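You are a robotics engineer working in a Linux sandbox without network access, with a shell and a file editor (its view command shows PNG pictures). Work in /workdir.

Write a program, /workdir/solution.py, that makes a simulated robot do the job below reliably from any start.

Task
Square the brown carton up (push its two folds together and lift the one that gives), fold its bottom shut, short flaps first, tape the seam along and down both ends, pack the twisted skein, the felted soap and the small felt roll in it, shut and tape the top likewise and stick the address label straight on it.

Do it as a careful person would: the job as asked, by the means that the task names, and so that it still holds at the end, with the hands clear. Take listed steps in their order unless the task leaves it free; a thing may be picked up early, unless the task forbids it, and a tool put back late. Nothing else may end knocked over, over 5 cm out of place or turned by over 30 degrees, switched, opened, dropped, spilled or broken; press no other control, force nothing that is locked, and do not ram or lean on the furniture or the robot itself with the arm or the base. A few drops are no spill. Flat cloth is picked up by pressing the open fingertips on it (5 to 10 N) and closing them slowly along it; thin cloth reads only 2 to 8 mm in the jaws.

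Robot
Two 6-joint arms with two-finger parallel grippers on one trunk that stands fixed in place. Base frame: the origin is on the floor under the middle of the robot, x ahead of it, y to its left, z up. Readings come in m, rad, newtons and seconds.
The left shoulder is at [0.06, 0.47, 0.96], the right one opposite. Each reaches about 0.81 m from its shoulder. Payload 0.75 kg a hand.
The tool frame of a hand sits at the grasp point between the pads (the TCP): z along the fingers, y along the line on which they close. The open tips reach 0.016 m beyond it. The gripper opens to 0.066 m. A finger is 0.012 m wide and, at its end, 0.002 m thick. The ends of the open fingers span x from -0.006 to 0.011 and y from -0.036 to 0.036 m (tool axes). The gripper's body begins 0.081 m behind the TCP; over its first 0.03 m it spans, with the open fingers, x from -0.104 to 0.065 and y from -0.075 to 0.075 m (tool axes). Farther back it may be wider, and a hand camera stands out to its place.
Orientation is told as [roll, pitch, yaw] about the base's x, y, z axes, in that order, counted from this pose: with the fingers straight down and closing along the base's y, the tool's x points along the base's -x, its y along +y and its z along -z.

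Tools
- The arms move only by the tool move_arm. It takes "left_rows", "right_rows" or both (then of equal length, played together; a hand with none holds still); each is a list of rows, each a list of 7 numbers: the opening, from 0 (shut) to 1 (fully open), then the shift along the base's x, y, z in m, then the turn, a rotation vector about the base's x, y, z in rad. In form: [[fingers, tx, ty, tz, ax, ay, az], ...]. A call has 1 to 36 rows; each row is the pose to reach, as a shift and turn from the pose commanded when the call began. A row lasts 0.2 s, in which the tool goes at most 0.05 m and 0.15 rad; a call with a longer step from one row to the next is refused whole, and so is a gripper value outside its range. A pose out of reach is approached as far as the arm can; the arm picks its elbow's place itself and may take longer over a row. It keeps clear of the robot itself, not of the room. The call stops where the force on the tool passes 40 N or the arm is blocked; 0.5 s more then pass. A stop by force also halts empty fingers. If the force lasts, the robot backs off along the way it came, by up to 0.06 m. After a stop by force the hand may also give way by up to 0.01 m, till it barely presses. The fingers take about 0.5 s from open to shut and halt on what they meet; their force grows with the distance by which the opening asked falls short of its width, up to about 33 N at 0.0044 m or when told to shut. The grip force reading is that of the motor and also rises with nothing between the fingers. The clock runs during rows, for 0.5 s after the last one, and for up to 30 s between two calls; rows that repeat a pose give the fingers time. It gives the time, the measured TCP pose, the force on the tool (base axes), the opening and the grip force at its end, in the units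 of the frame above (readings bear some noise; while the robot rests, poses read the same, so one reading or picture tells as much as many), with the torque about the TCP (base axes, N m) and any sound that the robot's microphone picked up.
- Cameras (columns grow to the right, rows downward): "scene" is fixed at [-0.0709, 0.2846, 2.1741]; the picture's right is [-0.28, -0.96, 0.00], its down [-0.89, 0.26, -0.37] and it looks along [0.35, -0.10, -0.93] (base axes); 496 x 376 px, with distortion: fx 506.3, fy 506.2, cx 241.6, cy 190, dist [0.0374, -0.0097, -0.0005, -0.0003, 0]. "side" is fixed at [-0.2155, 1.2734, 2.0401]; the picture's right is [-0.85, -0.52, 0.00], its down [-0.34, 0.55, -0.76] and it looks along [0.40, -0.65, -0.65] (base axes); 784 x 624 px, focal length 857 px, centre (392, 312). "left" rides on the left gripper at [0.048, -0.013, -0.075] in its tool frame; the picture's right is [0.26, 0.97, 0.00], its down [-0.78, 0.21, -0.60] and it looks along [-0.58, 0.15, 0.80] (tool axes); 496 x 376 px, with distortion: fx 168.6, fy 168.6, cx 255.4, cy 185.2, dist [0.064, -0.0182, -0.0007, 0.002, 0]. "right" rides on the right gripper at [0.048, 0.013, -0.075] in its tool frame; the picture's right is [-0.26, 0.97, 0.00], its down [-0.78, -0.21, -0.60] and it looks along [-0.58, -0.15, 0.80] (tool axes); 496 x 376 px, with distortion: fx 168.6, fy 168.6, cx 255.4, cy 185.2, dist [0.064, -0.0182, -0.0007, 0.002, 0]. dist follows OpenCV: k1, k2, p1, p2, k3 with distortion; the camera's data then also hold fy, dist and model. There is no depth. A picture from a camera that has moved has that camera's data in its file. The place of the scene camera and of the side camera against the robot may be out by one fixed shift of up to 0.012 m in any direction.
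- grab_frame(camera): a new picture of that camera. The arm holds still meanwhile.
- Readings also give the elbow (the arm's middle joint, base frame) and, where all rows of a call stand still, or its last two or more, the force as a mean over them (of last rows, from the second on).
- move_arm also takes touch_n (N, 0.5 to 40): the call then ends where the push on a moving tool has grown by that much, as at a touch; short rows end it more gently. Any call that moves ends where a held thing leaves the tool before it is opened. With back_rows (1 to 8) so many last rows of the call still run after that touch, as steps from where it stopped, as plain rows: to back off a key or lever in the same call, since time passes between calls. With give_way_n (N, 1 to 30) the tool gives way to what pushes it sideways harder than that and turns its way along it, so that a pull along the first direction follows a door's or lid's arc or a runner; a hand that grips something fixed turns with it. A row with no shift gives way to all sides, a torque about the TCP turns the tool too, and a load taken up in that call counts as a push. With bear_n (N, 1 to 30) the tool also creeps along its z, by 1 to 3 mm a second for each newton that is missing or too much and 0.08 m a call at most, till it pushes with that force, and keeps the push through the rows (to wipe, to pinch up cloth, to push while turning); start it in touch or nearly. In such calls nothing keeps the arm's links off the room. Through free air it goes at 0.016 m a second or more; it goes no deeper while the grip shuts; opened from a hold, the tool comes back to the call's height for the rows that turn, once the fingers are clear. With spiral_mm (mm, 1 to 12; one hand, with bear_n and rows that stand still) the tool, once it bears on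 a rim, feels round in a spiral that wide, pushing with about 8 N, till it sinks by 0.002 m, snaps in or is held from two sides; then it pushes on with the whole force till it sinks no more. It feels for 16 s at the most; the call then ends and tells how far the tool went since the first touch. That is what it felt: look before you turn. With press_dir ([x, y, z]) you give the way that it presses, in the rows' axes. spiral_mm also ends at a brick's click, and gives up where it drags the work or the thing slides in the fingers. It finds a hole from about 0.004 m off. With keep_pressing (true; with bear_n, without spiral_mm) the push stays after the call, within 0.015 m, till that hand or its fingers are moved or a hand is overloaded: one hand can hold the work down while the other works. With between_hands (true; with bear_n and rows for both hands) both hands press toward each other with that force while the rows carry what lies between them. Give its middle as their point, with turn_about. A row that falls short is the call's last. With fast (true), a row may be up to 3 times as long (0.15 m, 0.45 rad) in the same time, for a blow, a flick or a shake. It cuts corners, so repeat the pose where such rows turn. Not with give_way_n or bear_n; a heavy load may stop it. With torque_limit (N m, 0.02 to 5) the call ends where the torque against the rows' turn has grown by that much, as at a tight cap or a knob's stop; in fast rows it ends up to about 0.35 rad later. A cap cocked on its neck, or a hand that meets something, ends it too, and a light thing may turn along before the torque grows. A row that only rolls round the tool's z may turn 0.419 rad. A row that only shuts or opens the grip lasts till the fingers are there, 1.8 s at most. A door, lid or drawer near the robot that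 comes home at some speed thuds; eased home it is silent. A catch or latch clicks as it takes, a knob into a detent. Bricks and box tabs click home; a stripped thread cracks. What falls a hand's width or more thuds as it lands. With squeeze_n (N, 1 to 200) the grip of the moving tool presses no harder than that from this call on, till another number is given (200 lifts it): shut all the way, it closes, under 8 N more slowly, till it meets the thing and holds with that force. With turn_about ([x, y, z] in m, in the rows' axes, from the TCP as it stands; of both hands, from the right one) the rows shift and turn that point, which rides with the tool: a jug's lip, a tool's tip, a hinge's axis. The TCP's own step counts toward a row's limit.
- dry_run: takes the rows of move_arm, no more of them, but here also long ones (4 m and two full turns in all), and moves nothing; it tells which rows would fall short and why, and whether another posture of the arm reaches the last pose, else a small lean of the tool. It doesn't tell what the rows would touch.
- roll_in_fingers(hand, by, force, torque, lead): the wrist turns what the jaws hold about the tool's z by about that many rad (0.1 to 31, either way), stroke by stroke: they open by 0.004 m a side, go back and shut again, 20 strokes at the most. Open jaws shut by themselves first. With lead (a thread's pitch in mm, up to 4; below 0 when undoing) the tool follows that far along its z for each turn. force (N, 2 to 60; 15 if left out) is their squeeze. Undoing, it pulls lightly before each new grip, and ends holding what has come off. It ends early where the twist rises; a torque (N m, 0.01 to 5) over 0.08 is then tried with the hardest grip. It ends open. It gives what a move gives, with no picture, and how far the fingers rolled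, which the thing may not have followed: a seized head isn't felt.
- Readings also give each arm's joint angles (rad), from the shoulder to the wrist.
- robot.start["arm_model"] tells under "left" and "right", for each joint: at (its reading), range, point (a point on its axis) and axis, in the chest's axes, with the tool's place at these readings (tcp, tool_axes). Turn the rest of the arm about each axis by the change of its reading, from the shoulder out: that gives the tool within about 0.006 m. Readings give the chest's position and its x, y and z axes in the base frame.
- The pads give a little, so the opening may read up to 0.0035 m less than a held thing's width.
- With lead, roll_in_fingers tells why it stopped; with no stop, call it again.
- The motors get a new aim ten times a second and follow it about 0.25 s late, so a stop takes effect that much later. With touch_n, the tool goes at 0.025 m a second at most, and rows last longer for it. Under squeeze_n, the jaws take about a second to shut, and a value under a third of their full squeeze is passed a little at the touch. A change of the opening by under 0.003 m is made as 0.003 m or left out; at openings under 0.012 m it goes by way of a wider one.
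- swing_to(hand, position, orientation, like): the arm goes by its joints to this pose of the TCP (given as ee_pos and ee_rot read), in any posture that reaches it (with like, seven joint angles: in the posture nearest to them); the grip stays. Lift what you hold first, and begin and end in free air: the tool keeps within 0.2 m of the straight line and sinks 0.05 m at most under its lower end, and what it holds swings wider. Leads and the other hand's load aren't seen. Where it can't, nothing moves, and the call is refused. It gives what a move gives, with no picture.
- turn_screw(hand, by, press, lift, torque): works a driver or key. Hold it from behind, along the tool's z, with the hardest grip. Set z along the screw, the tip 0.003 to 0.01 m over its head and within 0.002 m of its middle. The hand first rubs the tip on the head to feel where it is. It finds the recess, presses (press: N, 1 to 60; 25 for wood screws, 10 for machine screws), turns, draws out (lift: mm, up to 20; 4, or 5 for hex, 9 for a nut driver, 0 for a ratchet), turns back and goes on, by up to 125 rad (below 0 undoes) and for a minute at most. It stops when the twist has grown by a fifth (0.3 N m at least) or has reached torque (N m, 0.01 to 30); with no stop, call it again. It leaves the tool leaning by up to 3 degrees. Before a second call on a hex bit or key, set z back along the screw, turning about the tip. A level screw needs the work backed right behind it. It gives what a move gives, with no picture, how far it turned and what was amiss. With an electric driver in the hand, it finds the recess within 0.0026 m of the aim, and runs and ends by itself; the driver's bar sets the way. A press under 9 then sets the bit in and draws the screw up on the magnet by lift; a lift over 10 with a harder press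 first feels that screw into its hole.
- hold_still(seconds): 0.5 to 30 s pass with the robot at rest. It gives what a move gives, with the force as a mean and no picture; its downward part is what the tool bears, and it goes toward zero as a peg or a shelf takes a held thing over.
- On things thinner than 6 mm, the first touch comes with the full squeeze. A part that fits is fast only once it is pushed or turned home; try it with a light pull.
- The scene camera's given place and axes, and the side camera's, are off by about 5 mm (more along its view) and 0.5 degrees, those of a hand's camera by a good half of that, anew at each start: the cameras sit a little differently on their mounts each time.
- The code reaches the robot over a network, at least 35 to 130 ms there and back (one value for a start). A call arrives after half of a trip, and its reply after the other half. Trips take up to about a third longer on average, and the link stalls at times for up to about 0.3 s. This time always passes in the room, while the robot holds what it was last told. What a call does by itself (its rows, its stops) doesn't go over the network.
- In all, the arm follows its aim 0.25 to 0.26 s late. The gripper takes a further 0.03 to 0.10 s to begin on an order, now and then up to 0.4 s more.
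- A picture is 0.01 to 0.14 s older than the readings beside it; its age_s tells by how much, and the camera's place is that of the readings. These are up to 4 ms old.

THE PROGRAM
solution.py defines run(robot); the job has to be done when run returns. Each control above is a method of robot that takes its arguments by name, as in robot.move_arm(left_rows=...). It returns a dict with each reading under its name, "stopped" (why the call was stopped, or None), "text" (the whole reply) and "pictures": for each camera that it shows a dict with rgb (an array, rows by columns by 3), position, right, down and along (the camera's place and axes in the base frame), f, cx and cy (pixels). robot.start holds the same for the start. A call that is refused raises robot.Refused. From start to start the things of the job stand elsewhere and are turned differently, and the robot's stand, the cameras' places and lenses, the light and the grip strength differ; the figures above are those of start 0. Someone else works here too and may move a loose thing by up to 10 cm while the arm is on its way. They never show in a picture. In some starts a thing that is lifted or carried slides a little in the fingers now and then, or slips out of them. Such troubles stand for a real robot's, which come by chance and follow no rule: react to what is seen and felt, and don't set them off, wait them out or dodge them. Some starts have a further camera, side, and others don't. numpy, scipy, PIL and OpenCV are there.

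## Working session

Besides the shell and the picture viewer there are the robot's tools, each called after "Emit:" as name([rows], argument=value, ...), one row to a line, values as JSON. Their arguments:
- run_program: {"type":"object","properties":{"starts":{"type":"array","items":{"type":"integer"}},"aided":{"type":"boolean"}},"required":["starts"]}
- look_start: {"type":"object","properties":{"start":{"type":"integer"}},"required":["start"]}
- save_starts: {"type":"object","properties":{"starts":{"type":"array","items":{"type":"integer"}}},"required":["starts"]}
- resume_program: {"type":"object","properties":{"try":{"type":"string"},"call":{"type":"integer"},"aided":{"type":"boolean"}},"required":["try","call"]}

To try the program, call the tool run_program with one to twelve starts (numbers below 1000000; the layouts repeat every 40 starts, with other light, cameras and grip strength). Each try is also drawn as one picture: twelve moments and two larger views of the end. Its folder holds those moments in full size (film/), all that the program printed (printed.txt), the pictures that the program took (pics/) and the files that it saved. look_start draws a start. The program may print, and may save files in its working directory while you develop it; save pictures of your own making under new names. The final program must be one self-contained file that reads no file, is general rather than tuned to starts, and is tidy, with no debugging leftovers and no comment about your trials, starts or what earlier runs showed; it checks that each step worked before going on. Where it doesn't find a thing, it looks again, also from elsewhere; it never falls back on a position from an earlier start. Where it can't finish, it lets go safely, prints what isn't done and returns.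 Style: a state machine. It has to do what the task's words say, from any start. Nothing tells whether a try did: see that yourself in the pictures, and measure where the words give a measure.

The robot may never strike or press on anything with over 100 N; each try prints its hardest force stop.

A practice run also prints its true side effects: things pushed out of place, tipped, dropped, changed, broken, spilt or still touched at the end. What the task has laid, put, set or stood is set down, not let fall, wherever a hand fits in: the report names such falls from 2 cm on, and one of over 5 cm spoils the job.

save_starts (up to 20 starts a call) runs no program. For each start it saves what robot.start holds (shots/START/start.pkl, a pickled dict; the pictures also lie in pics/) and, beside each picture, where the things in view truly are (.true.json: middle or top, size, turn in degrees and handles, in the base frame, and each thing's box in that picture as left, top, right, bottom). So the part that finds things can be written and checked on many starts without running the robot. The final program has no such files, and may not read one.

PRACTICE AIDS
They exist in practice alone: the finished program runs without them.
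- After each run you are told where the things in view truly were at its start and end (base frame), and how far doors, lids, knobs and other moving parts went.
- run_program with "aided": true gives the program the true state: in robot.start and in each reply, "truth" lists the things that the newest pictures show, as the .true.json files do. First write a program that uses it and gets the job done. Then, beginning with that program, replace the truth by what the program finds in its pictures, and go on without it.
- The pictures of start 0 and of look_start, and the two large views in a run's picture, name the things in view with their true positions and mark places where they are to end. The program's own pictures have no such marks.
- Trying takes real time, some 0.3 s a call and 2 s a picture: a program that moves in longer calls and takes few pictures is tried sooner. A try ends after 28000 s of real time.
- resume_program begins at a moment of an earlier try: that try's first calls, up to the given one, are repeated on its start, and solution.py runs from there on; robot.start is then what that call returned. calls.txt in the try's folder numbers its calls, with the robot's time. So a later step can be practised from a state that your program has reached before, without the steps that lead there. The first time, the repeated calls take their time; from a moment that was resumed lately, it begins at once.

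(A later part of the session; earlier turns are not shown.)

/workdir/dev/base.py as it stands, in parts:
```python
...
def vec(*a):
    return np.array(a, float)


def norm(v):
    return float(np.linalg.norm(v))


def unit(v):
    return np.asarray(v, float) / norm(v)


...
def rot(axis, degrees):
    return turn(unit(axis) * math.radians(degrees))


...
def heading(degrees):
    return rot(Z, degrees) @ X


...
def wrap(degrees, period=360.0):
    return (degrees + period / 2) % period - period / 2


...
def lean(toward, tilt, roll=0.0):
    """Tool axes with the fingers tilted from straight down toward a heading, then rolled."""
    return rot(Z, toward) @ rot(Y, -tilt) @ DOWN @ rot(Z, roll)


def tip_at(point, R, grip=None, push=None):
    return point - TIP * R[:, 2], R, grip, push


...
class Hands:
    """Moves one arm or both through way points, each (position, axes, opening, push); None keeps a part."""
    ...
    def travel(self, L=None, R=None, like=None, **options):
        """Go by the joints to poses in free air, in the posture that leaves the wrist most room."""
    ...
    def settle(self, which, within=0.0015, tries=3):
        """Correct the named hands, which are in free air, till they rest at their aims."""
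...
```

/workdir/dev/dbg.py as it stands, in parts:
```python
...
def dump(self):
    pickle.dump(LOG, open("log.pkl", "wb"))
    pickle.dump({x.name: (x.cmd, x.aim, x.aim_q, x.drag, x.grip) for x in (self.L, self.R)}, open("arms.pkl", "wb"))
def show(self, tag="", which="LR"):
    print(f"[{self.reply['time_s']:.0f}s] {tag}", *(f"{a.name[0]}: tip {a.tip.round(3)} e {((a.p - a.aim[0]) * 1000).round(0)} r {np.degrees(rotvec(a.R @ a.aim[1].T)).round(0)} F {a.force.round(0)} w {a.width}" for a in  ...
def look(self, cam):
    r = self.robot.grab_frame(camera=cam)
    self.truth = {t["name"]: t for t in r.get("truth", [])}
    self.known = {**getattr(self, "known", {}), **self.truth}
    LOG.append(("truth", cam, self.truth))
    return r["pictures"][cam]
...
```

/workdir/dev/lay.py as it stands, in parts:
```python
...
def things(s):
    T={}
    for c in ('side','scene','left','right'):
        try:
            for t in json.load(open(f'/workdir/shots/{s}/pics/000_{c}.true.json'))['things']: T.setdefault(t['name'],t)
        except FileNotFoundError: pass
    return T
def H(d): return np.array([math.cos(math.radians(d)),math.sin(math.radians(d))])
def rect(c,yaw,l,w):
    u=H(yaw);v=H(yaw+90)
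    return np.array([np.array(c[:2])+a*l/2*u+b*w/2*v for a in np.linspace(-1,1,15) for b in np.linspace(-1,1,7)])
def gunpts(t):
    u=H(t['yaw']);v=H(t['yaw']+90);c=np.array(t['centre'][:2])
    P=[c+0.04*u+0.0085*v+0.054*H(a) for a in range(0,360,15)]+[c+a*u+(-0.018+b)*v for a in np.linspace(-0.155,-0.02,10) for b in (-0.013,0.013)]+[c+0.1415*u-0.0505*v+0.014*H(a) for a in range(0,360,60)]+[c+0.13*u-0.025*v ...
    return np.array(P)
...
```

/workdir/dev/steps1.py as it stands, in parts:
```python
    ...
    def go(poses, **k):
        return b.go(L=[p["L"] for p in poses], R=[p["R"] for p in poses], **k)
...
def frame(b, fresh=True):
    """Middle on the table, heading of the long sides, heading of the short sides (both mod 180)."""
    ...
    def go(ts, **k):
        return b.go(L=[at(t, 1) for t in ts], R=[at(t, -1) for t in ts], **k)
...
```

View /workdir/tmp/a.png

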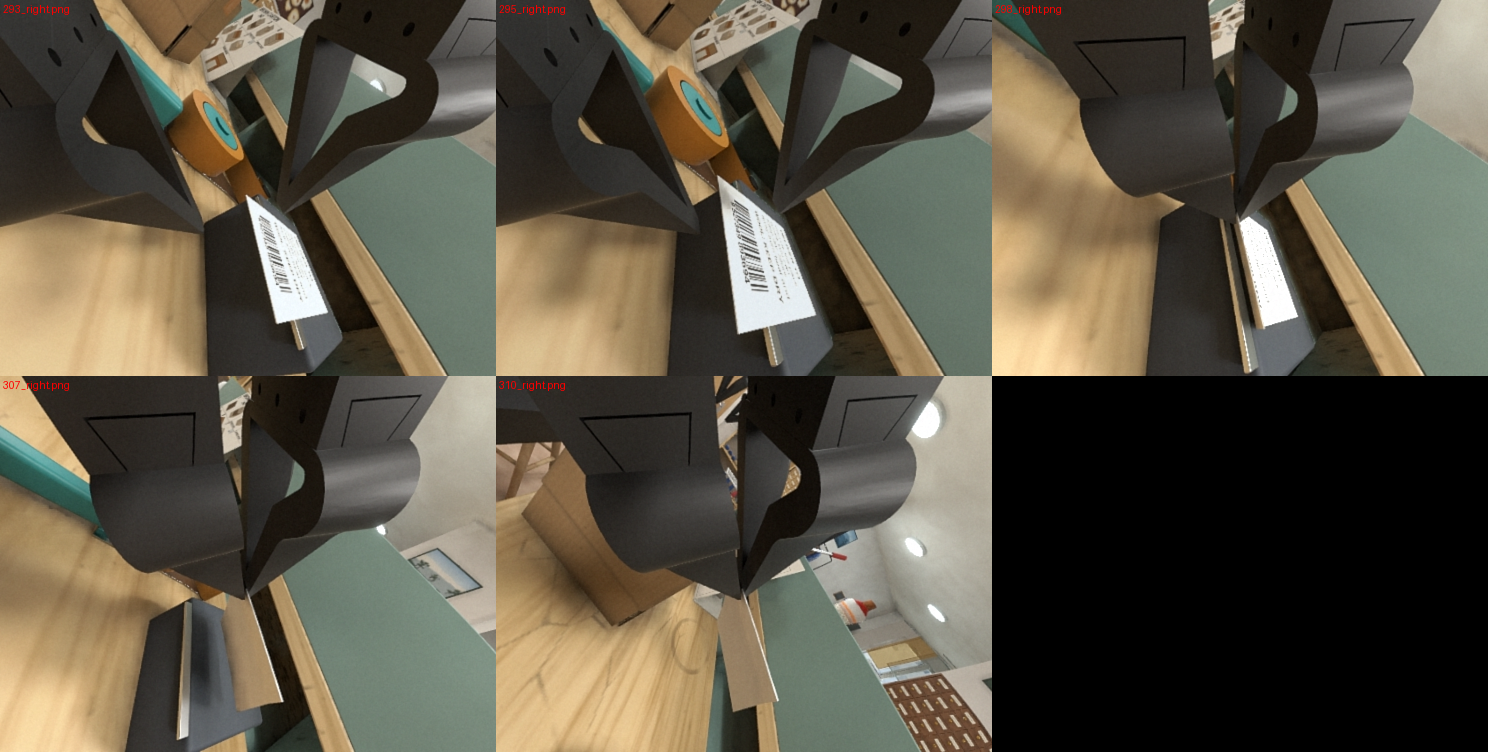

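View /workdir/tmp/b.png

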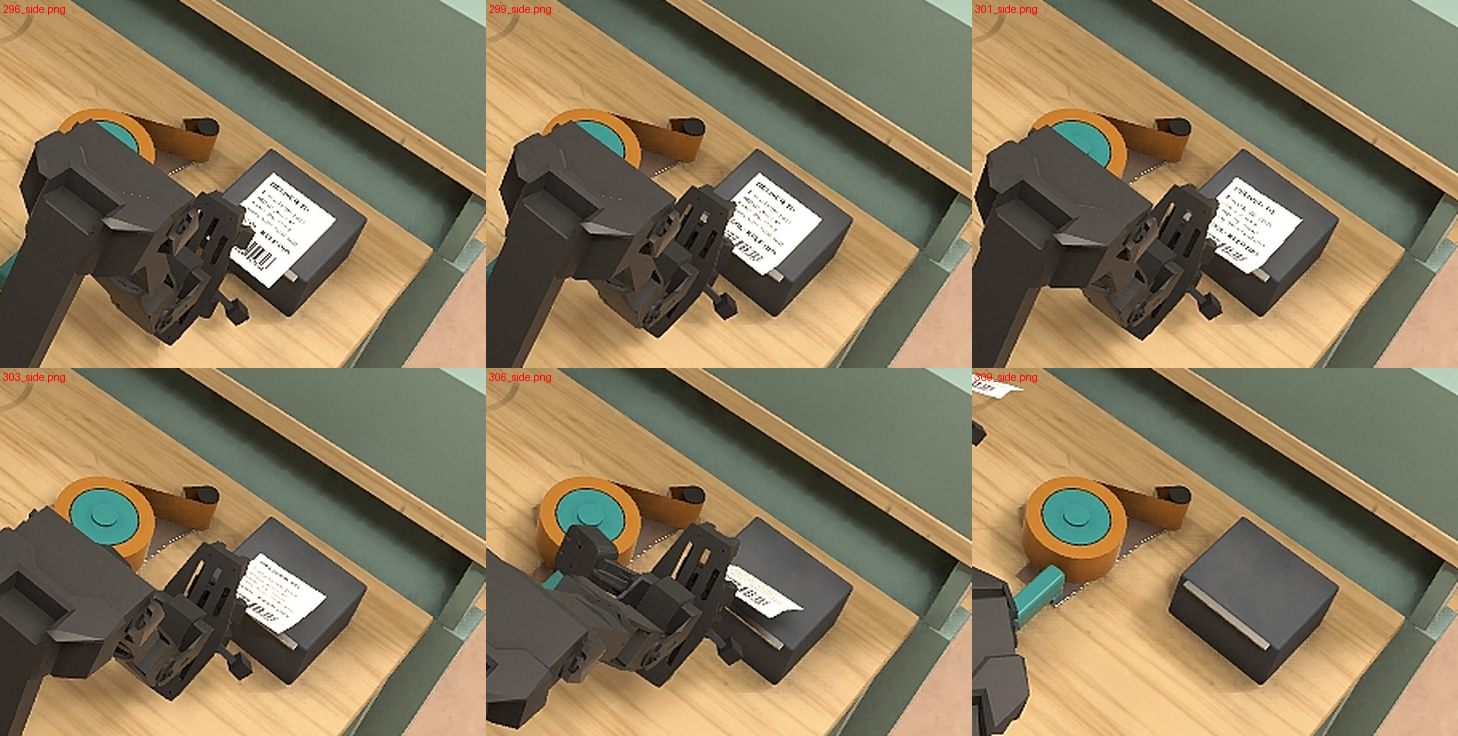

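```bash
cd /workdir/dev && tail -3 ../runs/057_start2/calls.txt && cat > e36.py <<'E'
def lab(b, cam="side"):
    b.look(cam); t = b.truth.get("address label")
    print("   LAB", t and {k: v for k, v in t.items() if k not in ("name", "box", "size")}, b.truth.get("brown carton", {}).get("centre"))
    return t
def run(robot):
    b = Hands(robot); b.L.grip = 1; b.R.grip = 0
    c, ya, yb = frame(b); u = heading(ya + 180); top = c + 0.1745 * Z
    t = lab(b)
    inhand = b.R.R.T @ (np.array(t["centre"]) - b.R.tip); print(inhand, c, ya)
    dyaw = wrap(ya + 180 - (t["yaw"] + 90))
    R = rot(Z, dyaw) @ b.R.R
    far = top + 0.057 * u
    off = R @ inhand; d = unit(off); L = norm(off) + 0.057
    p = far - L * d
    b.travel(R=tip_at(p + 0.05 * Z, R, 0)); b.settle("R"); b.joints(); t = lab(b)
    off = np.array(t["centre"]) - b.R.tip; d = unit(off); L = norm(off) + 0.057; p = far - L * d; print(off, L)
    b.go(R=tip_at(p + 0.01 * Z, R), step=0.01, free="R"); lab(b)
    for a in (45, 38, 30, 20, 10, 4):
        t = math.radians(a)
        b.go(R=tip_at(far - (L - 0.003) * math.cos(t) * u + (L * math.sin(t) - 0.002) * Z, R), step=0.006); b.show(a, "R"); lab(b)
    b.look("right")
    b.go(R=[(None, None, 0.15)] * 3); b.show("open", "R"); lab(b)
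    for k in (0.01, 0.03):
        b.go(R=tip_at(far - (L + k) * u + 0.006 * Z, R), step=0.004); b.show(k, "R"); lab(b)
    b.look("right")
    b.go(R=tip_at(far - (L + 0.05) * u + 0.06 * Z, R)); lab(b)
    b.look("right")
    b.dump()
E
cat base.py dbg.py gunlib.py steps1.py e36.py > ../solution.py
```

```text
257 297.5 s move_arm
258 297.6 s grab_frame
259 297.7 s grab_frame
```

Emit:
resume_program(try="057_start2", call=259, aided=true)

```text
start 2: the program ran to its end; ended at 321 s after 32 calls; force stops 0; side effects: order label is still touched; picture: runs/058_start2/film.png
truly, at the start (base frame, m): brown carton middle [0.379, 0.138, 0.742], turned -82.0 degrees; twisted skein middle [0.294, 0.369, 0.758], turned -112.0 degrees; brown carton inside top [0.335, 0.132, 0.813], turned -82.0 degrees; felted soap middle [0.41, 0.369, 0.756], turned 144.0 degrees; small felt roll middle [0.496, 0.365, 0.759], turned -94.0 degrees; address label middle [0.541, -0.487, 0.815], turned -92.0 degrees; brown carton back bottom flap middle [0.312, -0.013, 0.751], turned to 0.0 degrees (shut 90.0, open 0.0); brown carton back wall middle [0.398, -0.001, 0.751], turned to 178.0 degrees (shut 90.0, open 0.0); leaflet middle [0.634, 0.27, 0.887], turned -90.0 degrees; brown carton left wall middle [0.374, 0.172, 0.748], turned to 2.0 degrees (shut 90.0, open 0.0); brown carton left top flap middle [0.456, 0.184, 0.748], turned to 0.0 degrees (shut 90.0, open 0.0); brown carton front bottom flap middle [0.293, 0.126, 0.742], turned to 0.0 degrees (shut 90.0, open 0.0); brown carton left bottom flap middle [0.292, 0.161, 0.748], turned to 0.0 degrees (shut 90.0, open 0.0); brown carton back top flap middle [0.483, 0.011, 0.751], turned to 0.0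 degrees (shut 90.0, open 0.0); brown carton front top flap middle [0.464, 0.149, 0.742], turned to 0.0 degrees (shut 90.0, open 0.0); teal tape gun middle [0.481, -0.309, 0.769], turned -6.0 degrees
truly, at the end (base frame, m): brown carton middle [0.331, 0.098, 0.861], turned 160.0 degrees; twisted skein middle [0.294, 0.369, 0.758], turned -112.0 degrees; brown carton inside top [0.307, 0.03, 0.906], turned 160.0 degrees; felted soap middle [0.41, 0.369, 0.756], turned 144.0 degrees; small felt roll middle [0.496, 0.365, 0.759], turned -94.0 degrees; address label middle [0.32, 0.011, 0.945], turned -113.0 degrees; brown carton front bottom flap middle [0.32, 0.064, 0.912], turned to 90.4 degrees (shut 90.0, open 0.0); brown carton back bottom flap middle [0.289, -0.001, 0.912], turned to 90.6 degrees (shut 90.0, open 0.0); brown carton right bottom flap middle [0.236, 0.054, 0.899], turned to 104.3 degrees (shut 90.0, open 0.0); brown carton left bottom flap middle [0.372, 0.009, 0.906], turned to 93.2 degrees (shut 90.0, open 0.0); brown carton back wall middle [0.277, -0.035, 0.861], turned to 92.7 degrees (shut 90.0, open 0.0); brown carton right wall middle [0.204, 0.067, 0.861], turned to 87.3 degrees (shut 90.0, open 0.0); brown carton left wall middle [0.405, -0.004, 0.861], turned to 87.3 degrees (shut 90.0, open 0.0); brown carton right top flap middle [0.204, 0.067, 0.779], turned to 0.0 degrees (shut 90.0, open 0.0); brown carton front top flap middle [0.331, 0.098, 0.775], turned to 0.8 degrees (shut 90.0, open 0.0); brown carton back top flap middle [0.277, -0.035, 0.775], turned to 0.5 degrees (shut 90.0, open 0.0)
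truly, parts that move: brown carton back bottom flap turns from 90 (shut) to 0 (open) degrees: 0 at the start, 0 to 90.6 on the way, 90.6 at the end; brown carton back wall turns from 90 (shut) to 0 (open) degrees: 178 at the start, 92.7 to 178 on the way, 92.7 at the end; brown carton left wall turns from 90 (shut) to 0 (open) degrees: 2 at the start, 2 to 87.3 on the way, 87.3 at the end; brown carton left top flap turns from 90 (shut) to 0 (open) degrees: 0 at the start, 0 to 0 on the way, -0 at the end; brown carton front bottom flap turns from 90 (shut) to 0 (open) degrees: 0 at the start, 0 to 90.4 on the way, 90.4 at the end; brown carton left bottom flap turns from 90 (shut) to 0 (open) degrees: 0 at the start, 0 to 93.9 on the way, 93.2 at the end; brown carton back top flap turns from 90 (shut) to 0 (open) degrees: 0 at the start, 0 to 0.5 on the way, 0.5 at the end; brown carton front top flap turns from 90 (shut) to 0 (open) degrees: 0 at the start, 0 to 0.8 on the way, 0.8 at the end
, -0.018, 0.994], 'yaw': -117.0, 'tilt': 45, 'foot_top_z': [0.955, 1.033]} [0.411, 0.077, 0.861]
[ 0.0159 -0.0214 -0.0223] 0.09178381330369448
  REACH right short by 0.035 going to [0.368 0.019 0.985] q [ 1.29  1.03  0.43 -0.97  1.79  0.01]
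   LAB {'centre': [0.395, -0.008, 0.956], 'yaw': -116.0, 'tilt': 45, 'foot_top_z': [0.918, 0.995]} [0.411, 0.077, 0.861]
[309s] 45 r: tip [0.373 0.012 0.984] e [-0. -3.  6.] r [ 0.  0. -0.] F [ -3. -13.  -2.] w 0.0002
   LAB {'centre': [0.39, -0.008, 0.961], 'yaw': -117.0, 'tilt': 45, 'foot_top_z': [0.922, 1.0]} [0.411, 0.077, 0.861]
[310s] 38 r: tip [0.367 0.015 0.972] e [-0. -2.  2.] r [-0. -0. -0.] F [0. 1. 3.] w 0.0002
   LAB {'centre': [0.384, -0.005, 0.951], 'yaw': -116.0, 'tilt': 43, 'foot_top_z': [0.913, 0.988]} [0.411, 0.077, 0.861]
[311s] 30 r: tip [0.361 0.019 0.955] e [ 1. -1. -4.] r [-1.  0.  0.] F [-2. -8.  0.] w 0.0002
   LAB {'centre': [0.385, -0.004, 0.943], 'yaw': -116.0, 'tilt': 31, 'foot_top_z': [0.913, 0.972]} [0.411, 0.077, 0.861]
[313s] 20 r: tip [0.355 0.022 0.944] e [ 0. -2. -0.] r [-0. -0. -0.] F [0. 3. 3.] w 0.0002
   LAB {'centre': [0.38, -0.001, 0.937], 'yaw': -116.0, 'tilt': 24, 'foot_top_z': [0.913, 0.96]} [0.411, 0.077, 0.861]
[314s] 10 r: tip [0.351 0.022 0.925] e [ 0. -3. -3.] r [-0. -0. -0.] F [1. 4. 3.] w 0.0002
   LAB {'centre': [0.379, 0.0, 0.928], 'yaw': -116.0, 'tilt': 9, 'foot_top_z': [0.913, 0.942]} [0.411, 0.077, 0.861]
[315s] 4 r: tip [0.351 0.023 0.919] e [ 1. -3.  0.] r [ 0. -0. -0.] F [-1. -9.  3.] w 0.0002
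   LAB {'centre': [0.378, 0.0, 0.924], 'yaw': -116.0, 'tilt': 1, 'foot_top_z': [0.913, 0.935]} [0.411, 0.077, 0.861]
[317s] open r: tip [0.35  0.022 0.915] e [ 0. -3. -4.] r [-1. -0. -0.] F [ -3. -14.  -0.] w 0.0102
   LAB {'centre': [0.377, 0.0, 0.92], 'yaw': -116.0, 'tilt': 1, 'foot_top_z': [0.913, 0.926]} [0.411, 0.077, 0.861]
[318s] 0.01 r: tip [0.339 0.028 0.92 ] e [ 1. -2. -0.] r [-1.  0. -0.] F [ -4. -15.  -0.] w 0.0102
   LAB {'centre': [0.365, 0.005, 0.922], 'yaw': -116.0, 'tilt': 12, 'foot_top_z': [0.913, 0.932]} [0.4, 0.081, 0.861]
[320s] 0.03 r: tip [0.321 0.036 0.92 ] e [ 1. -3. -1.] r [-1.  0. -1.] F [ -2. -11.   0.] w 0.0102
   LAB {'centre': [0.347, 0.012, 0.922], 'yaw': -116.0, 'tilt': 11, 'foot_top_z': [0.913, 0.93]} [0.382, 0.088, 0.861]
  REACH right short by 0.017 going to [0.287 0.037 0.98 ] q [ 1.43  1.03  0.43 -0.96  1.9   0.1 ]
   LAB {'centre': [0.319, 0.011, 0.946], 'yaw': -113.0, 'tilt': 36, 'foot_top_z': [0.913, 0.979]} [0.331, 0.098, 0.861]
```

```bash
cd /workdir/dev && sed -n 280,292p ../runs/058_start2/calls.txt && cat > e37.py <<'E'
def lab(b, cam="side"):
    b.look(cam); t = b.truth.get("address label")
    print("   LAB", t and {k: v for k, v in t.items() if k not in ("name", "box", "size")}, b.truth.get("brown carton", {}).get("centre"))
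    return t
def run(robot):
    b = Hands(robot); b.L.grip = 1; b.R.grip = 0
    c, ya, yb = frame(b); u = heading(ya + 180); top = c + 0.1745 * Z
    t = lab(b); m = np.array(t["centre"]); m[2] = top[2]
    R = min((lean(ya, 15, s) for s in (0, 180)), key=lambda R: R[:, 0] @ u)
    b.travel(L=tip_at(m + 0.02 * u + 0.06 * Z, R, 0.7)); b.joints(); b.settle("L")
    b.go(L=tip_at(m + 0.02 * u + 0.015 * Z, R), free="L"); b.look("left")
    b.go(L=tip_at(m + 0.02 * u, R, None, -6 * Z), step=0.005); b.show("press"); lab(b)
    b.go(R=[(None, None, 0.15)] * 3); b.show("open", "R"); lab(b); p = b.R.tip + 0.002 * Z; RR = b.R.aim[1]
    for k in (0.005, 0.01, 0.02, 0.04):
        b.go(R=tip_at(p - k * u, RR), step=0.004); b.show(k, "R"); lab(b)
    b.look("right")
    b.go(R=tip_at(p - 0.07 * u + 0.04 * Z - 0.05 * Y, RR)); lab(b)
    b.look("right"); b.look("left")
    b.go(L=tip_at(m + 0.02 * u + 0.02 * Z, R, None, 0 * Z), free="L"); lab(b)
    b.travel(R=(vec(0.3, -0.2, 1.05), lean(30, 0), 1))
    for k in (-0.01, -0.045):
        b.go(L=tip_at(m + k * u + 0.02 * Z, R), free="L")
        b.go(L=tip_at(m + k * u, R, None, -6 * Z), step=0.005); b.show("press", "L"); lab(b)
        b.go(L=tip_at(m + k * u + 0.02 * Z, R, None, 0 * Z), free="L"); lab(b)
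    b.go(L=tip_at(m + 0.06 * Z + 0.05 * u, R), free="L"); b.look("left"); lab(b)
    b.dump()
E
cat base.py dbg.py gunlib.py steps1.py e37.py > ../solution.py
```

```text
280 315.1 s grab_frame
281 315.2 s grab_frame
282 316.6 s move_arm
283 316.7 s grab_frame
284 318.1 s move_arm
285 318.2 s grab_frame
286 319.8 s move_arm
287 319.9 s grab_frame
288 320.0 s grab_frame
289 321.0 s move_arm
290 321.1 s grab_frame
291 321.2 s grab_frame
```

Emit:
resume_program(try="058_start2", call=281, aided=true)

```text
start 2: the program ran to its end; ended at 349 s after 41 calls; force stops 0; side effects: none; picture: runs/059_start2/film.png
truly, at the start (base frame, m): brown carton middle [0.379, 0.138, 0.742], turned -82.0 degrees; twisted skein middle [0.294, 0.369, 0.758], turned -112.0 degrees; brown carton inside top [0.335, 0.132, 0.813], turned -82.0 degrees; felted soap middle [0.41, 0.369, 0.756], turned 144.0 degrees; small felt roll middle [0.496, 0.365, 0.759], turned -94.0 degrees; address label middle [0.541, -0.487, 0.815], turned -92.0 degrees; brown carton back bottom flap middle [0.312, -0.013, 0.751], turned to 0.0 degrees (shut 90.0, open 0.0); brown carton back wall middle [0.398, -0.001, 0.751], turned to 178.0 degrees (shut 90.0, open 0.0); leaflet middle [0.634, 0.27, 0.887], turned -90.0 degrees; brown carton left wall middle [0.374, 0.172, 0.748], turned to 2.0 degrees (shut 90.0, open 0.0); brown carton left top flap middle [0.456, 0.184, 0.748], turned to 0.0 degrees (shut 90.0, open 0.0); brown carton front bottom flap middle [0.293, 0.126, 0.742], turned to 0.0 degrees (shut 90.0, open 0.0); brown carton left bottom flap middle [0.292, 0.161, 0.748], turned to 0.0 degrees (shut 90.0, open 0.0); brown carton back top flap middle [0.483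, 0.011, 0.751], turned to 0.0 degrees (shut 90.0, open 0.0); brown carton front top flap middle [0.464, 0.149, 0.742], turned to 0.0 degrees (shut 90.0, open 0.0); teal tape gun middle [0.481, -0.309, 0.769], turned -6.0 degrees
truly, at the end (base frame, m): brown carton middle [0.408, 0.08, 0.861], turned 156.0 degrees; twisted skein middle [0.294, 0.369, 0.758], turned -112.0 degrees; felted soap middle [0.41, 0.369, 0.756], turned 144.0 degrees; small felt roll middle [0.496, 0.365, 0.759], turned -94.0 degrees; address label middle [0.373, 0.004, 0.914], turned -115.0 degrees; brown carton front bottom flap middle [0.394, 0.047, 0.912], turned to 90.4 degrees (shut 90.0, open 0.0); brown carton back bottom flap middle [0.359, -0.016, 0.912], turned to 90.4 degrees (shut 90.0, open 0.0); brown carton right bottom flap middle [0.31, 0.043, 0.899], turned to 104.4 degrees (shut 90.0, open 0.0); brown carton left bottom flap middle [0.443, -0.012, 0.906], turned to 93.5 degrees (shut 90.0, open 0.0); brown carton right wall middle [0.279, 0.058, 0.861], turned to 87.3 degrees (shut 90.0, open 0.0); brown carton back wall middle [0.345, -0.049, 0.861], turned to 92.7 degrees (shut 90.0, open 0.0); brown carton left wall middle [0.474, -0.027, 0.861], turned to 87.3 degrees (shut 90.0, open 0.0); brown carton right top flap middle [0.279, 0.059, 0.779], turned to 0.0 degrees (shut 90.0, open 0.0); brown carton back top flap middle [0.345, -0.048, 0.775], turned to 1.5 degrees (shut 90.0, open 0.0); leaflet middle [0.634, 0.27, 0.887], turned -90.0 degrees; teal tape gun middle [0.476, -0.31, 0.769], turned -1.0 degrees
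truly, parts that move: brown carton back bottom flap turns from 90 (shut) to 0 (open) degrees: 0 at the start, 0 to 90.6 on the way, 90.4 at the end; brown carton back wall turns from 90 (shut) to 0 (open) degrees: 178 at the start, 92.7 to 178 on the way, 92.7 at the end; brown carton left wall turns from 90 (shut) to 0 (open) degrees: 2 at the start, 2 to 87.3 on the way, 87.3 at the end; brown carton left top flap turns from 90 (shut) to 0 (open) degrees: 0 at the start, 0 to 0 on the way, -0 at the end; brown carton front bottom flap turns from 90 (shut) to 0 (open) degrees: 0 at the start, 0 to 90.4 on the way, 90.4 at the end; brown carton left bottom flap turns from 90 (shut) to 0 (open) degrees: 0 at the start, 0 to 93.9 on the way, 93.5 at the end; brown carton back top flap turns from 90 (shut) to 0 (open) degrees: 0 at the start, 0 to 1.5 on the way, 1.5 at the end; brown carton front top flap turns from 90 (shut) to 0 (open) degrees: 0 at the start, 0 to 1.1 on the way, 1.1 at the end
0.911] e [ 2. -1. -7.] r [-1.  1. -0.] F [ -4. -14.   1.] w 0.0101
   LAB {'centre': [0.376, 0.001, 0.918], 'yaw': -116.0, 'tilt': 0, 'foot_top_z': [0.913, 0.922]} [0.411, 0.078, 0.861]
[330s] 0.01 r: tip [0.342 0.026 0.911] e [ 1. -1. -8.] r [-1.  1.  0.] F [ -2. -15.   1.] w 0.0101
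   LAB {'centre': [0.376, 0.001, 0.916], 'yaw': -116.0, 'tilt': 0, 'foot_top_z': [0.913, 0.919]} [0.411, 0.078, 0.861]
[331s] 0.02 r: tip [0.331 0.031 0.912] e [-1. -0. -7.] r [-1.  1.  0.] F [ -2. -15.   0.] w 0.0102
   LAB {'centre': [0.376, 0.002, 0.914], 'yaw': -116.0, 'tilt': 0, 'foot_top_z': [0.913, 0.914]} [0.411, 0.078, 0.861]
[333s] 0.04 r: tip [0.314 0.039 0.911] e [ 1. -1. -8.] r [-1.  1. -0.] F [ -0. -11.   2.] w 0.0101
   LAB {'centre': [0.376, 0.002, 0.914], 'yaw': -116.0, 'tilt': 0, 'foot_top_z': [0.913, 0.914]} [0.411, 0.078, 0.861]
   LAB {'centre': [0.376, 0.001, 0.914], 'yaw': -116.0, 'tilt': 0, 'foot_top_z': [0.913, 0.914]} [0.411, 0.077, 0.861]
  REACH left short by 0.057 going to [0.366 0.034 0.934] q [0.91 0.98 0.43 0.13 1.96 0.53]
   LAB {'centre': [0.374, 0.005, 0.914], 'yaw': -115.0, 'tilt': 0, 'foot_top_z': [0.913, 0.914]} [0.409, 0.081, 0.861]
  REACH left short by 0.032 going to [0.354 0.027 0.941] q [0.94 0.96 0.43 0.14 1.97 0.56]
  REACH left short by 0.027 going to [0.357 0.023 0.923] q [0.94 1.   0.43 0.14 1.94 0.55]
[342s] press l: tip [0.353 0.025 0.912] e [-1.  0.  4.] r [-0. -0.  0.] F [-7.  9.  8.] w 0.0461
   LAB {'centre': [0.374, 0.004, 0.914], 'yaw': -115.0, 'tilt': 0, 'foot_top_z': [0.913, 0.914]} [0.409, 0.08, 0.861]
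  REACH left short by 0.032 going to [0.354 0.027 0.941] q [0.94 0.96 0.43 0.14 1.97 0.56]
   LAB {'centre': [0.374, 0.005, 0.914], 'yaw': -115.0, 'tilt': 0, 'foot_top_z': [0.913, 0.914]} [0.409, 0.081, 0.861]
  REACH left short by 0.003 going to [0.339 0.019 0.949] q [0.97 0.95 0.43 0.15 1.98 0.59]
[346s] press l: tip [0.336 0.02  0.912] e [-1.  2. -3.] r [ 0.  0. -1.] F [ 6. -9. 14.] w 0.0458
   LAB {'centre': [0.373, 0.004, 0.914], 'yaw': -115.0, 'tilt': 0, 'foot_top_z': [0.913, 0.914]} [0.408, 0.08, 0.861]
  REACH left short by 0.003 going to [0.339 0.019 0.949] q [0.97 0.95 0.43 0.15 1.98 0.59]
   LAB {'centre': [0.373, 0.004, 0.914], 'yaw': -115.0, 'tilt': 0, 'foot_top_z': [0.913, 0.914]} [0.408, 0.08, 0.861]
  REACH left short by 0.095 going to [0.371 0.048 0.96 ] q [0.89 0.93 0.43 0.13 2.01 0.51]
   LAB {'centre': [0.373, 0.004, 0.914], 'yaw': -115.0, 'tilt': 0, 'foot_top_z': [0.913, 0.914]} [0.408, 0.08, 0.861]
```

```bash
cd /workdir/dev && cat > lay2.py <<'E'
from lay import *
import cv2
im=np.full((5*200,8*230,3),255,np.uint8)
rows=[]
for s in range(40):
    T=things(s); c=T['brown carton']; f=T['leaflet']['centre'][0]-0.399
    rows.append((round(f/0.05),s,f,T))
for i,(k,s,f,T) in enumerate(sorted(rows,key=lambda r:r[:2])):
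    ox,oy=(i%8)*230,(i//8)*200
    def px(P): P=np.atleast_2d(P); return np.c_[ox+(0.55-P[:,1])*230,oy+(0.85-P[:,0])*230].astype(np.int32)
    def poly(P,col): cv2.polylines(im,[cv2.convexHull(px(P))],True,col,1)
    c=T['brown carton']; e=H(c['yaw'])
    poly(rect(np.array(c['centre'][:2])+0.07*e,c['yaw'],0.35,0.243),(0,80,160))
    for n in ('twisted skein','felted soap','small felt roll'):
        if n in T: poly(rect(T[n]['centre'],T[n]['yaw'],*T[n]['size'][:2]),(160,0,160))
    if 'teal tape gun' in T:
        for p in px(gunpts(T['teal tape gun'])): cv2.circle(im,tuple(map(int,p)),1,(150,130,0),-1)
    if 'address label' in T: poly(rect(T['address label']['centre'],T['address label']['yaw'],0.13,0.13),(0,0,0))
    poly(rect(T['leaflet']['centre'],-90,0.42,0.12),(120,120,120))
    cv2.line(im,*map(tuple,px([[f,0.55],[f,-0.45]]).tolist()),(0,0,255),1)
    poly(rect([max(0.36,f+0.075),0.0],-27,0.214,0.147),(0,170,0))
    cv2.putText(im,f'{s} f={f:.3f}',(ox+3,oy+180),0,0.45,(0,0,0))
cv2.imwrite('/workdir/tmp/a.png',im)
E
python3 lay2.py; for r in 030 031 033 035 037 039 046; do echo == $r; grep -h "^   T" ../runs/${r}_start2/printed.txt | grep -o "\(lw\|bw\|lbf\|rbf\)=[-0-9]*" | tr '\n' ' ' | cut -c1-420; echo; done
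```

```text
== 030
bw=98 lbf=-0 lw=82 rbf=-0 bw=91 lbf=-0 lw=89 rbf=-4 bw=106 lbf=-0 lw=74 rbf=-3 bw=106 lbf=-0 lw=74 rbf=-3 bw=106 lbf=-0 lw=74 rbf=-4 bw=104 lbf=-0 lw=76 rbf=-1 bw=104 lbf=-0 lw=76 rbf=-1 

== 031
bw=104 lbf=-0 lw=76 rbf=-0 bw=104 lbf=-0 lw=76 rbf=-0 bw=104 lbf=15 lw=76 rbf=2 bw=104 lbf=2 lw=76 rbf=2 bw=103 lbf=25 lw=77 rbf=3 bw=104 lbf=9 lw=76 rbf=2 bw=101 lbf=39 lw=79 rbf=1 bw=98 lbf=21 lw=82 rbf=-3 bw=98 lbf=56 lw=82 rbf=2 bw=99 lbf=26 lw=81 rbf=2 bw=95 lbf=75 lw=85 rbf=2 bw=94 lbf=38 lw=86 rbf=2 bw=93 lbf=89 lw=87 rbf=1 bw=93 lbf=88 lw=87 rbf=2 bw=93 lbf=50 lw=87 rbf=1 

== 033
bw=122 lbf=4 lw=58 rbf=3 bw=131 lbf=2 lw=49 rbf=1 bw=143 lbf=2 lw=37 rbf=2 bw=148 lbf=3 lw=32 rbf=3 bw=114 lbf=1 lw=66 rbf=1 bw=110 lbf=1 lw=70 rbf=1 bw=113 lbf=1 lw=67 rbf=1 bw=126 lbf=1 lw=54 rbf=1 bw=136 lbf=1 lw=44 rbf=0 bw=147 lbf=0 lw=33 rbf=-0 bw=159 lbf=-0 lw=21 rbf=-1 bw=162 lbf=-0 lw=18 rbf=-1 

== 035
bw=94 lbf=50 lw=86 rbf=2 bw=94 lbf=58 lw=86 rbf=5 bw=94 lbf=62 lw=86 rbf=4 bw=96 lbf=67 lw=84 rbf=2 bw=95 lbf=49 lw=85 rbf=1 bw=94 lbf=49 lw=86 rbf=1 bw=92 lbf=49 lw=88 rbf=1 bw=92 lbf=49 lw=88 rbf=1 bw=92 lbf=49 lw=88 rbf=1 bw=96 lbf=49 lw=84 rbf=1 bw=121 lbf=51 lw=59 rbf=-16 bw=126 lbf=49 lw=54 rbf=-19 

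== 037
bw=92 lbf=70 lw=88 rbf=1 bw=87 lbf=70 lw=93 rbf=18 bw=88 lbf=70 lw=92 rbf=78 bw=87 lbf=70 lw=93 rbf=117 bw=90 lbf=70 lw=90 rbf=152 bw=92 lbf=70 lw=88 rbf=84 bw=92 lbf=70 lw=88 rbf=84 

== 039
bw=92 lbf=70 lw=88 rbf=120 bw=88 lbf=70 lw=92 rbf=172 bw=88 lbf=124 lw=92 rbf=172 bw=88 lbf=172 lw=92 rbf=172 bw=89 lbf=93 lw=91 rbf=105 bw=93 lbf=93 lw=87 rbf=104 bw=93 lbf=93 lw=87 rbf=104 bw=93 lbf=93 lw=87 rbf=104 bw=93 lbf=93 lw=87 rbf=104 bw=91 lbf=93 lw=89 rbf=104 

== 046
bw=93 lbf=94 rbf=104 
Traceback (most recent call last):
  File "/workdir/dev/lay2.py", line 6, in <module>
    T=things(s); c=T['brown carton']; f=T['leaflet']['centre'][0]-0.399
                   ~^^^^^^^^^^^^^^^^
KeyError: 'brown carton'
```

View /workdir/tmp/a.png

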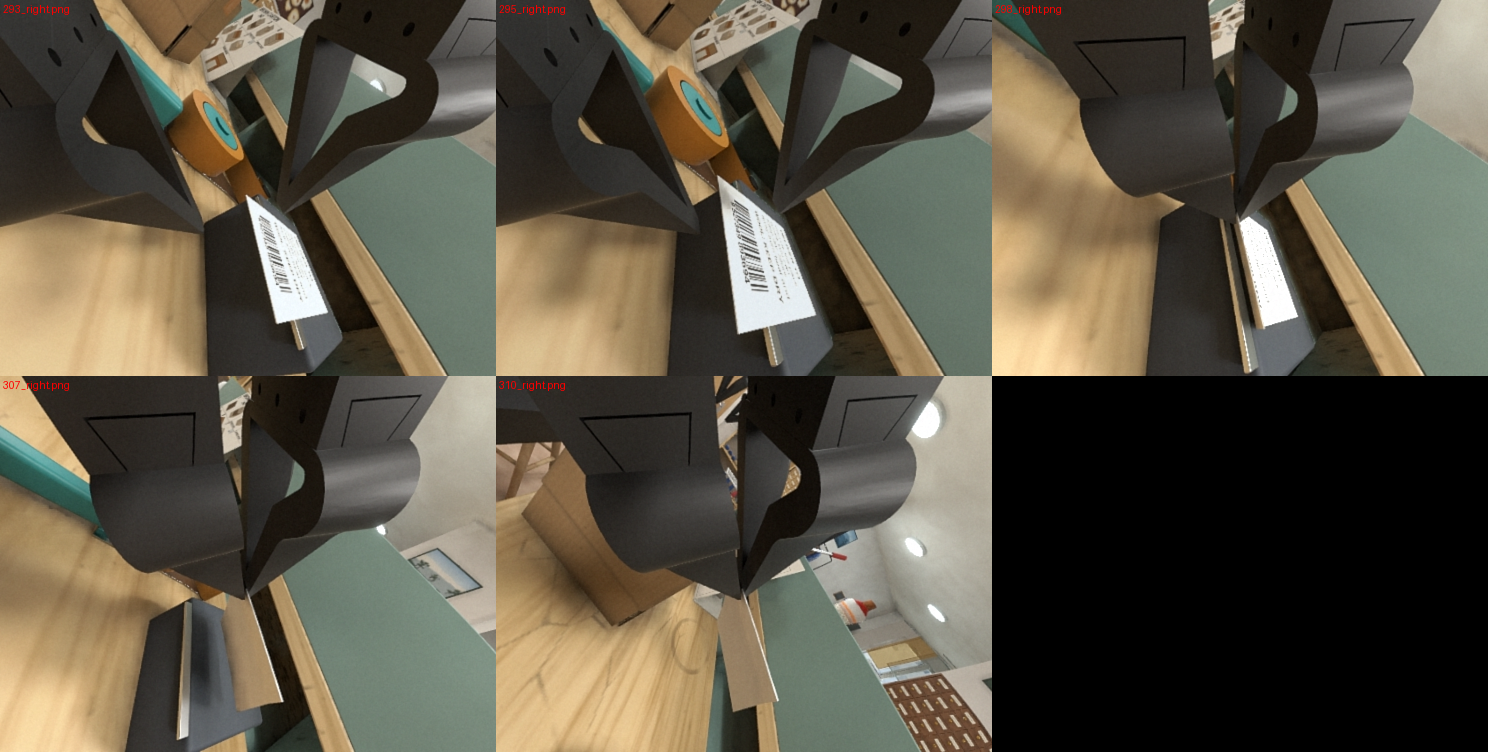

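```bash
cd /workdir/dev && cat >> lay.py <<'E'

_things = things
def things(s):
    T = _things(s)
    if 'brown carton' not in T:
        k = T.get('brown carton inside')
        if k:
            e = H(k['yaw']); n = H(k['yaw'] + 90); c = np.array(k['top'][:2]) + 0.0445 * n
            T['brown carton'] = dict(centre=[*c, 0.742], yaw=k['yaw'])
    return T
E
sed -i "s/T=things(s); c=T\['brown carton'\]; f=/T=things(s); f=/; s/^    c=T\['brown carton'\]; e=H/    c=T.get('brown carton',dict(centre=[0,0],yaw=0)); e=H/" lay2.py && python3 lay2.py
```

```text
Traceback (most recent call last):
  File "/workdir/dev/lay2.py", line 6, in <module>
    T=things(s); f=T['leaflet']['centre'][0]-0.399
                   ~^^^^^^^^^^^
KeyError: 'leaflet'
```

View /workdir/tmp/a.png

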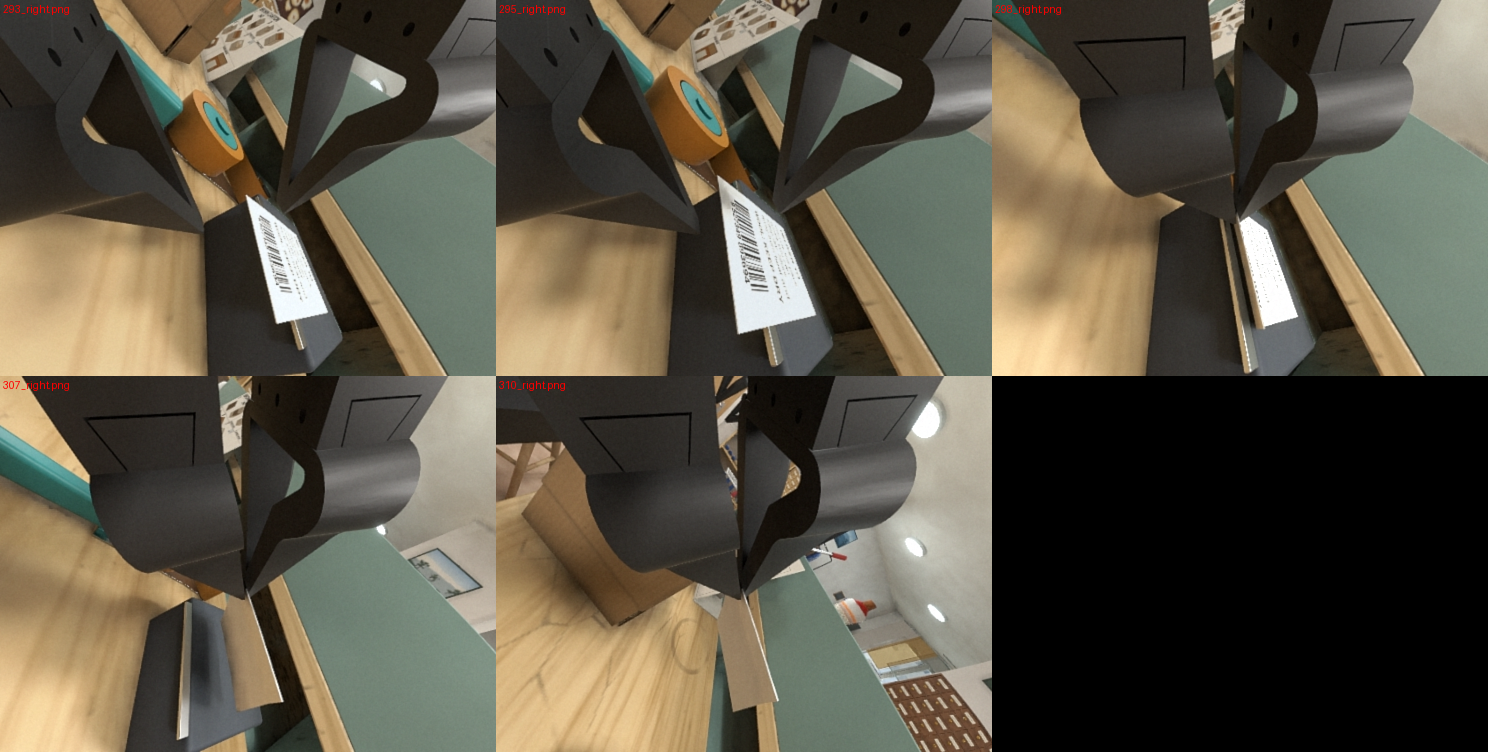

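```bash
cd /workdir/dev && sed -i "s/T=things(s); f=T\['leaflet'\]/T=things(s); T.setdefault('leaflet',dict(centre=[0.599,0.3])); f=T['leaflet']/" lay2.py && python3 lay2.py && echo ok
```

```text
ok
```

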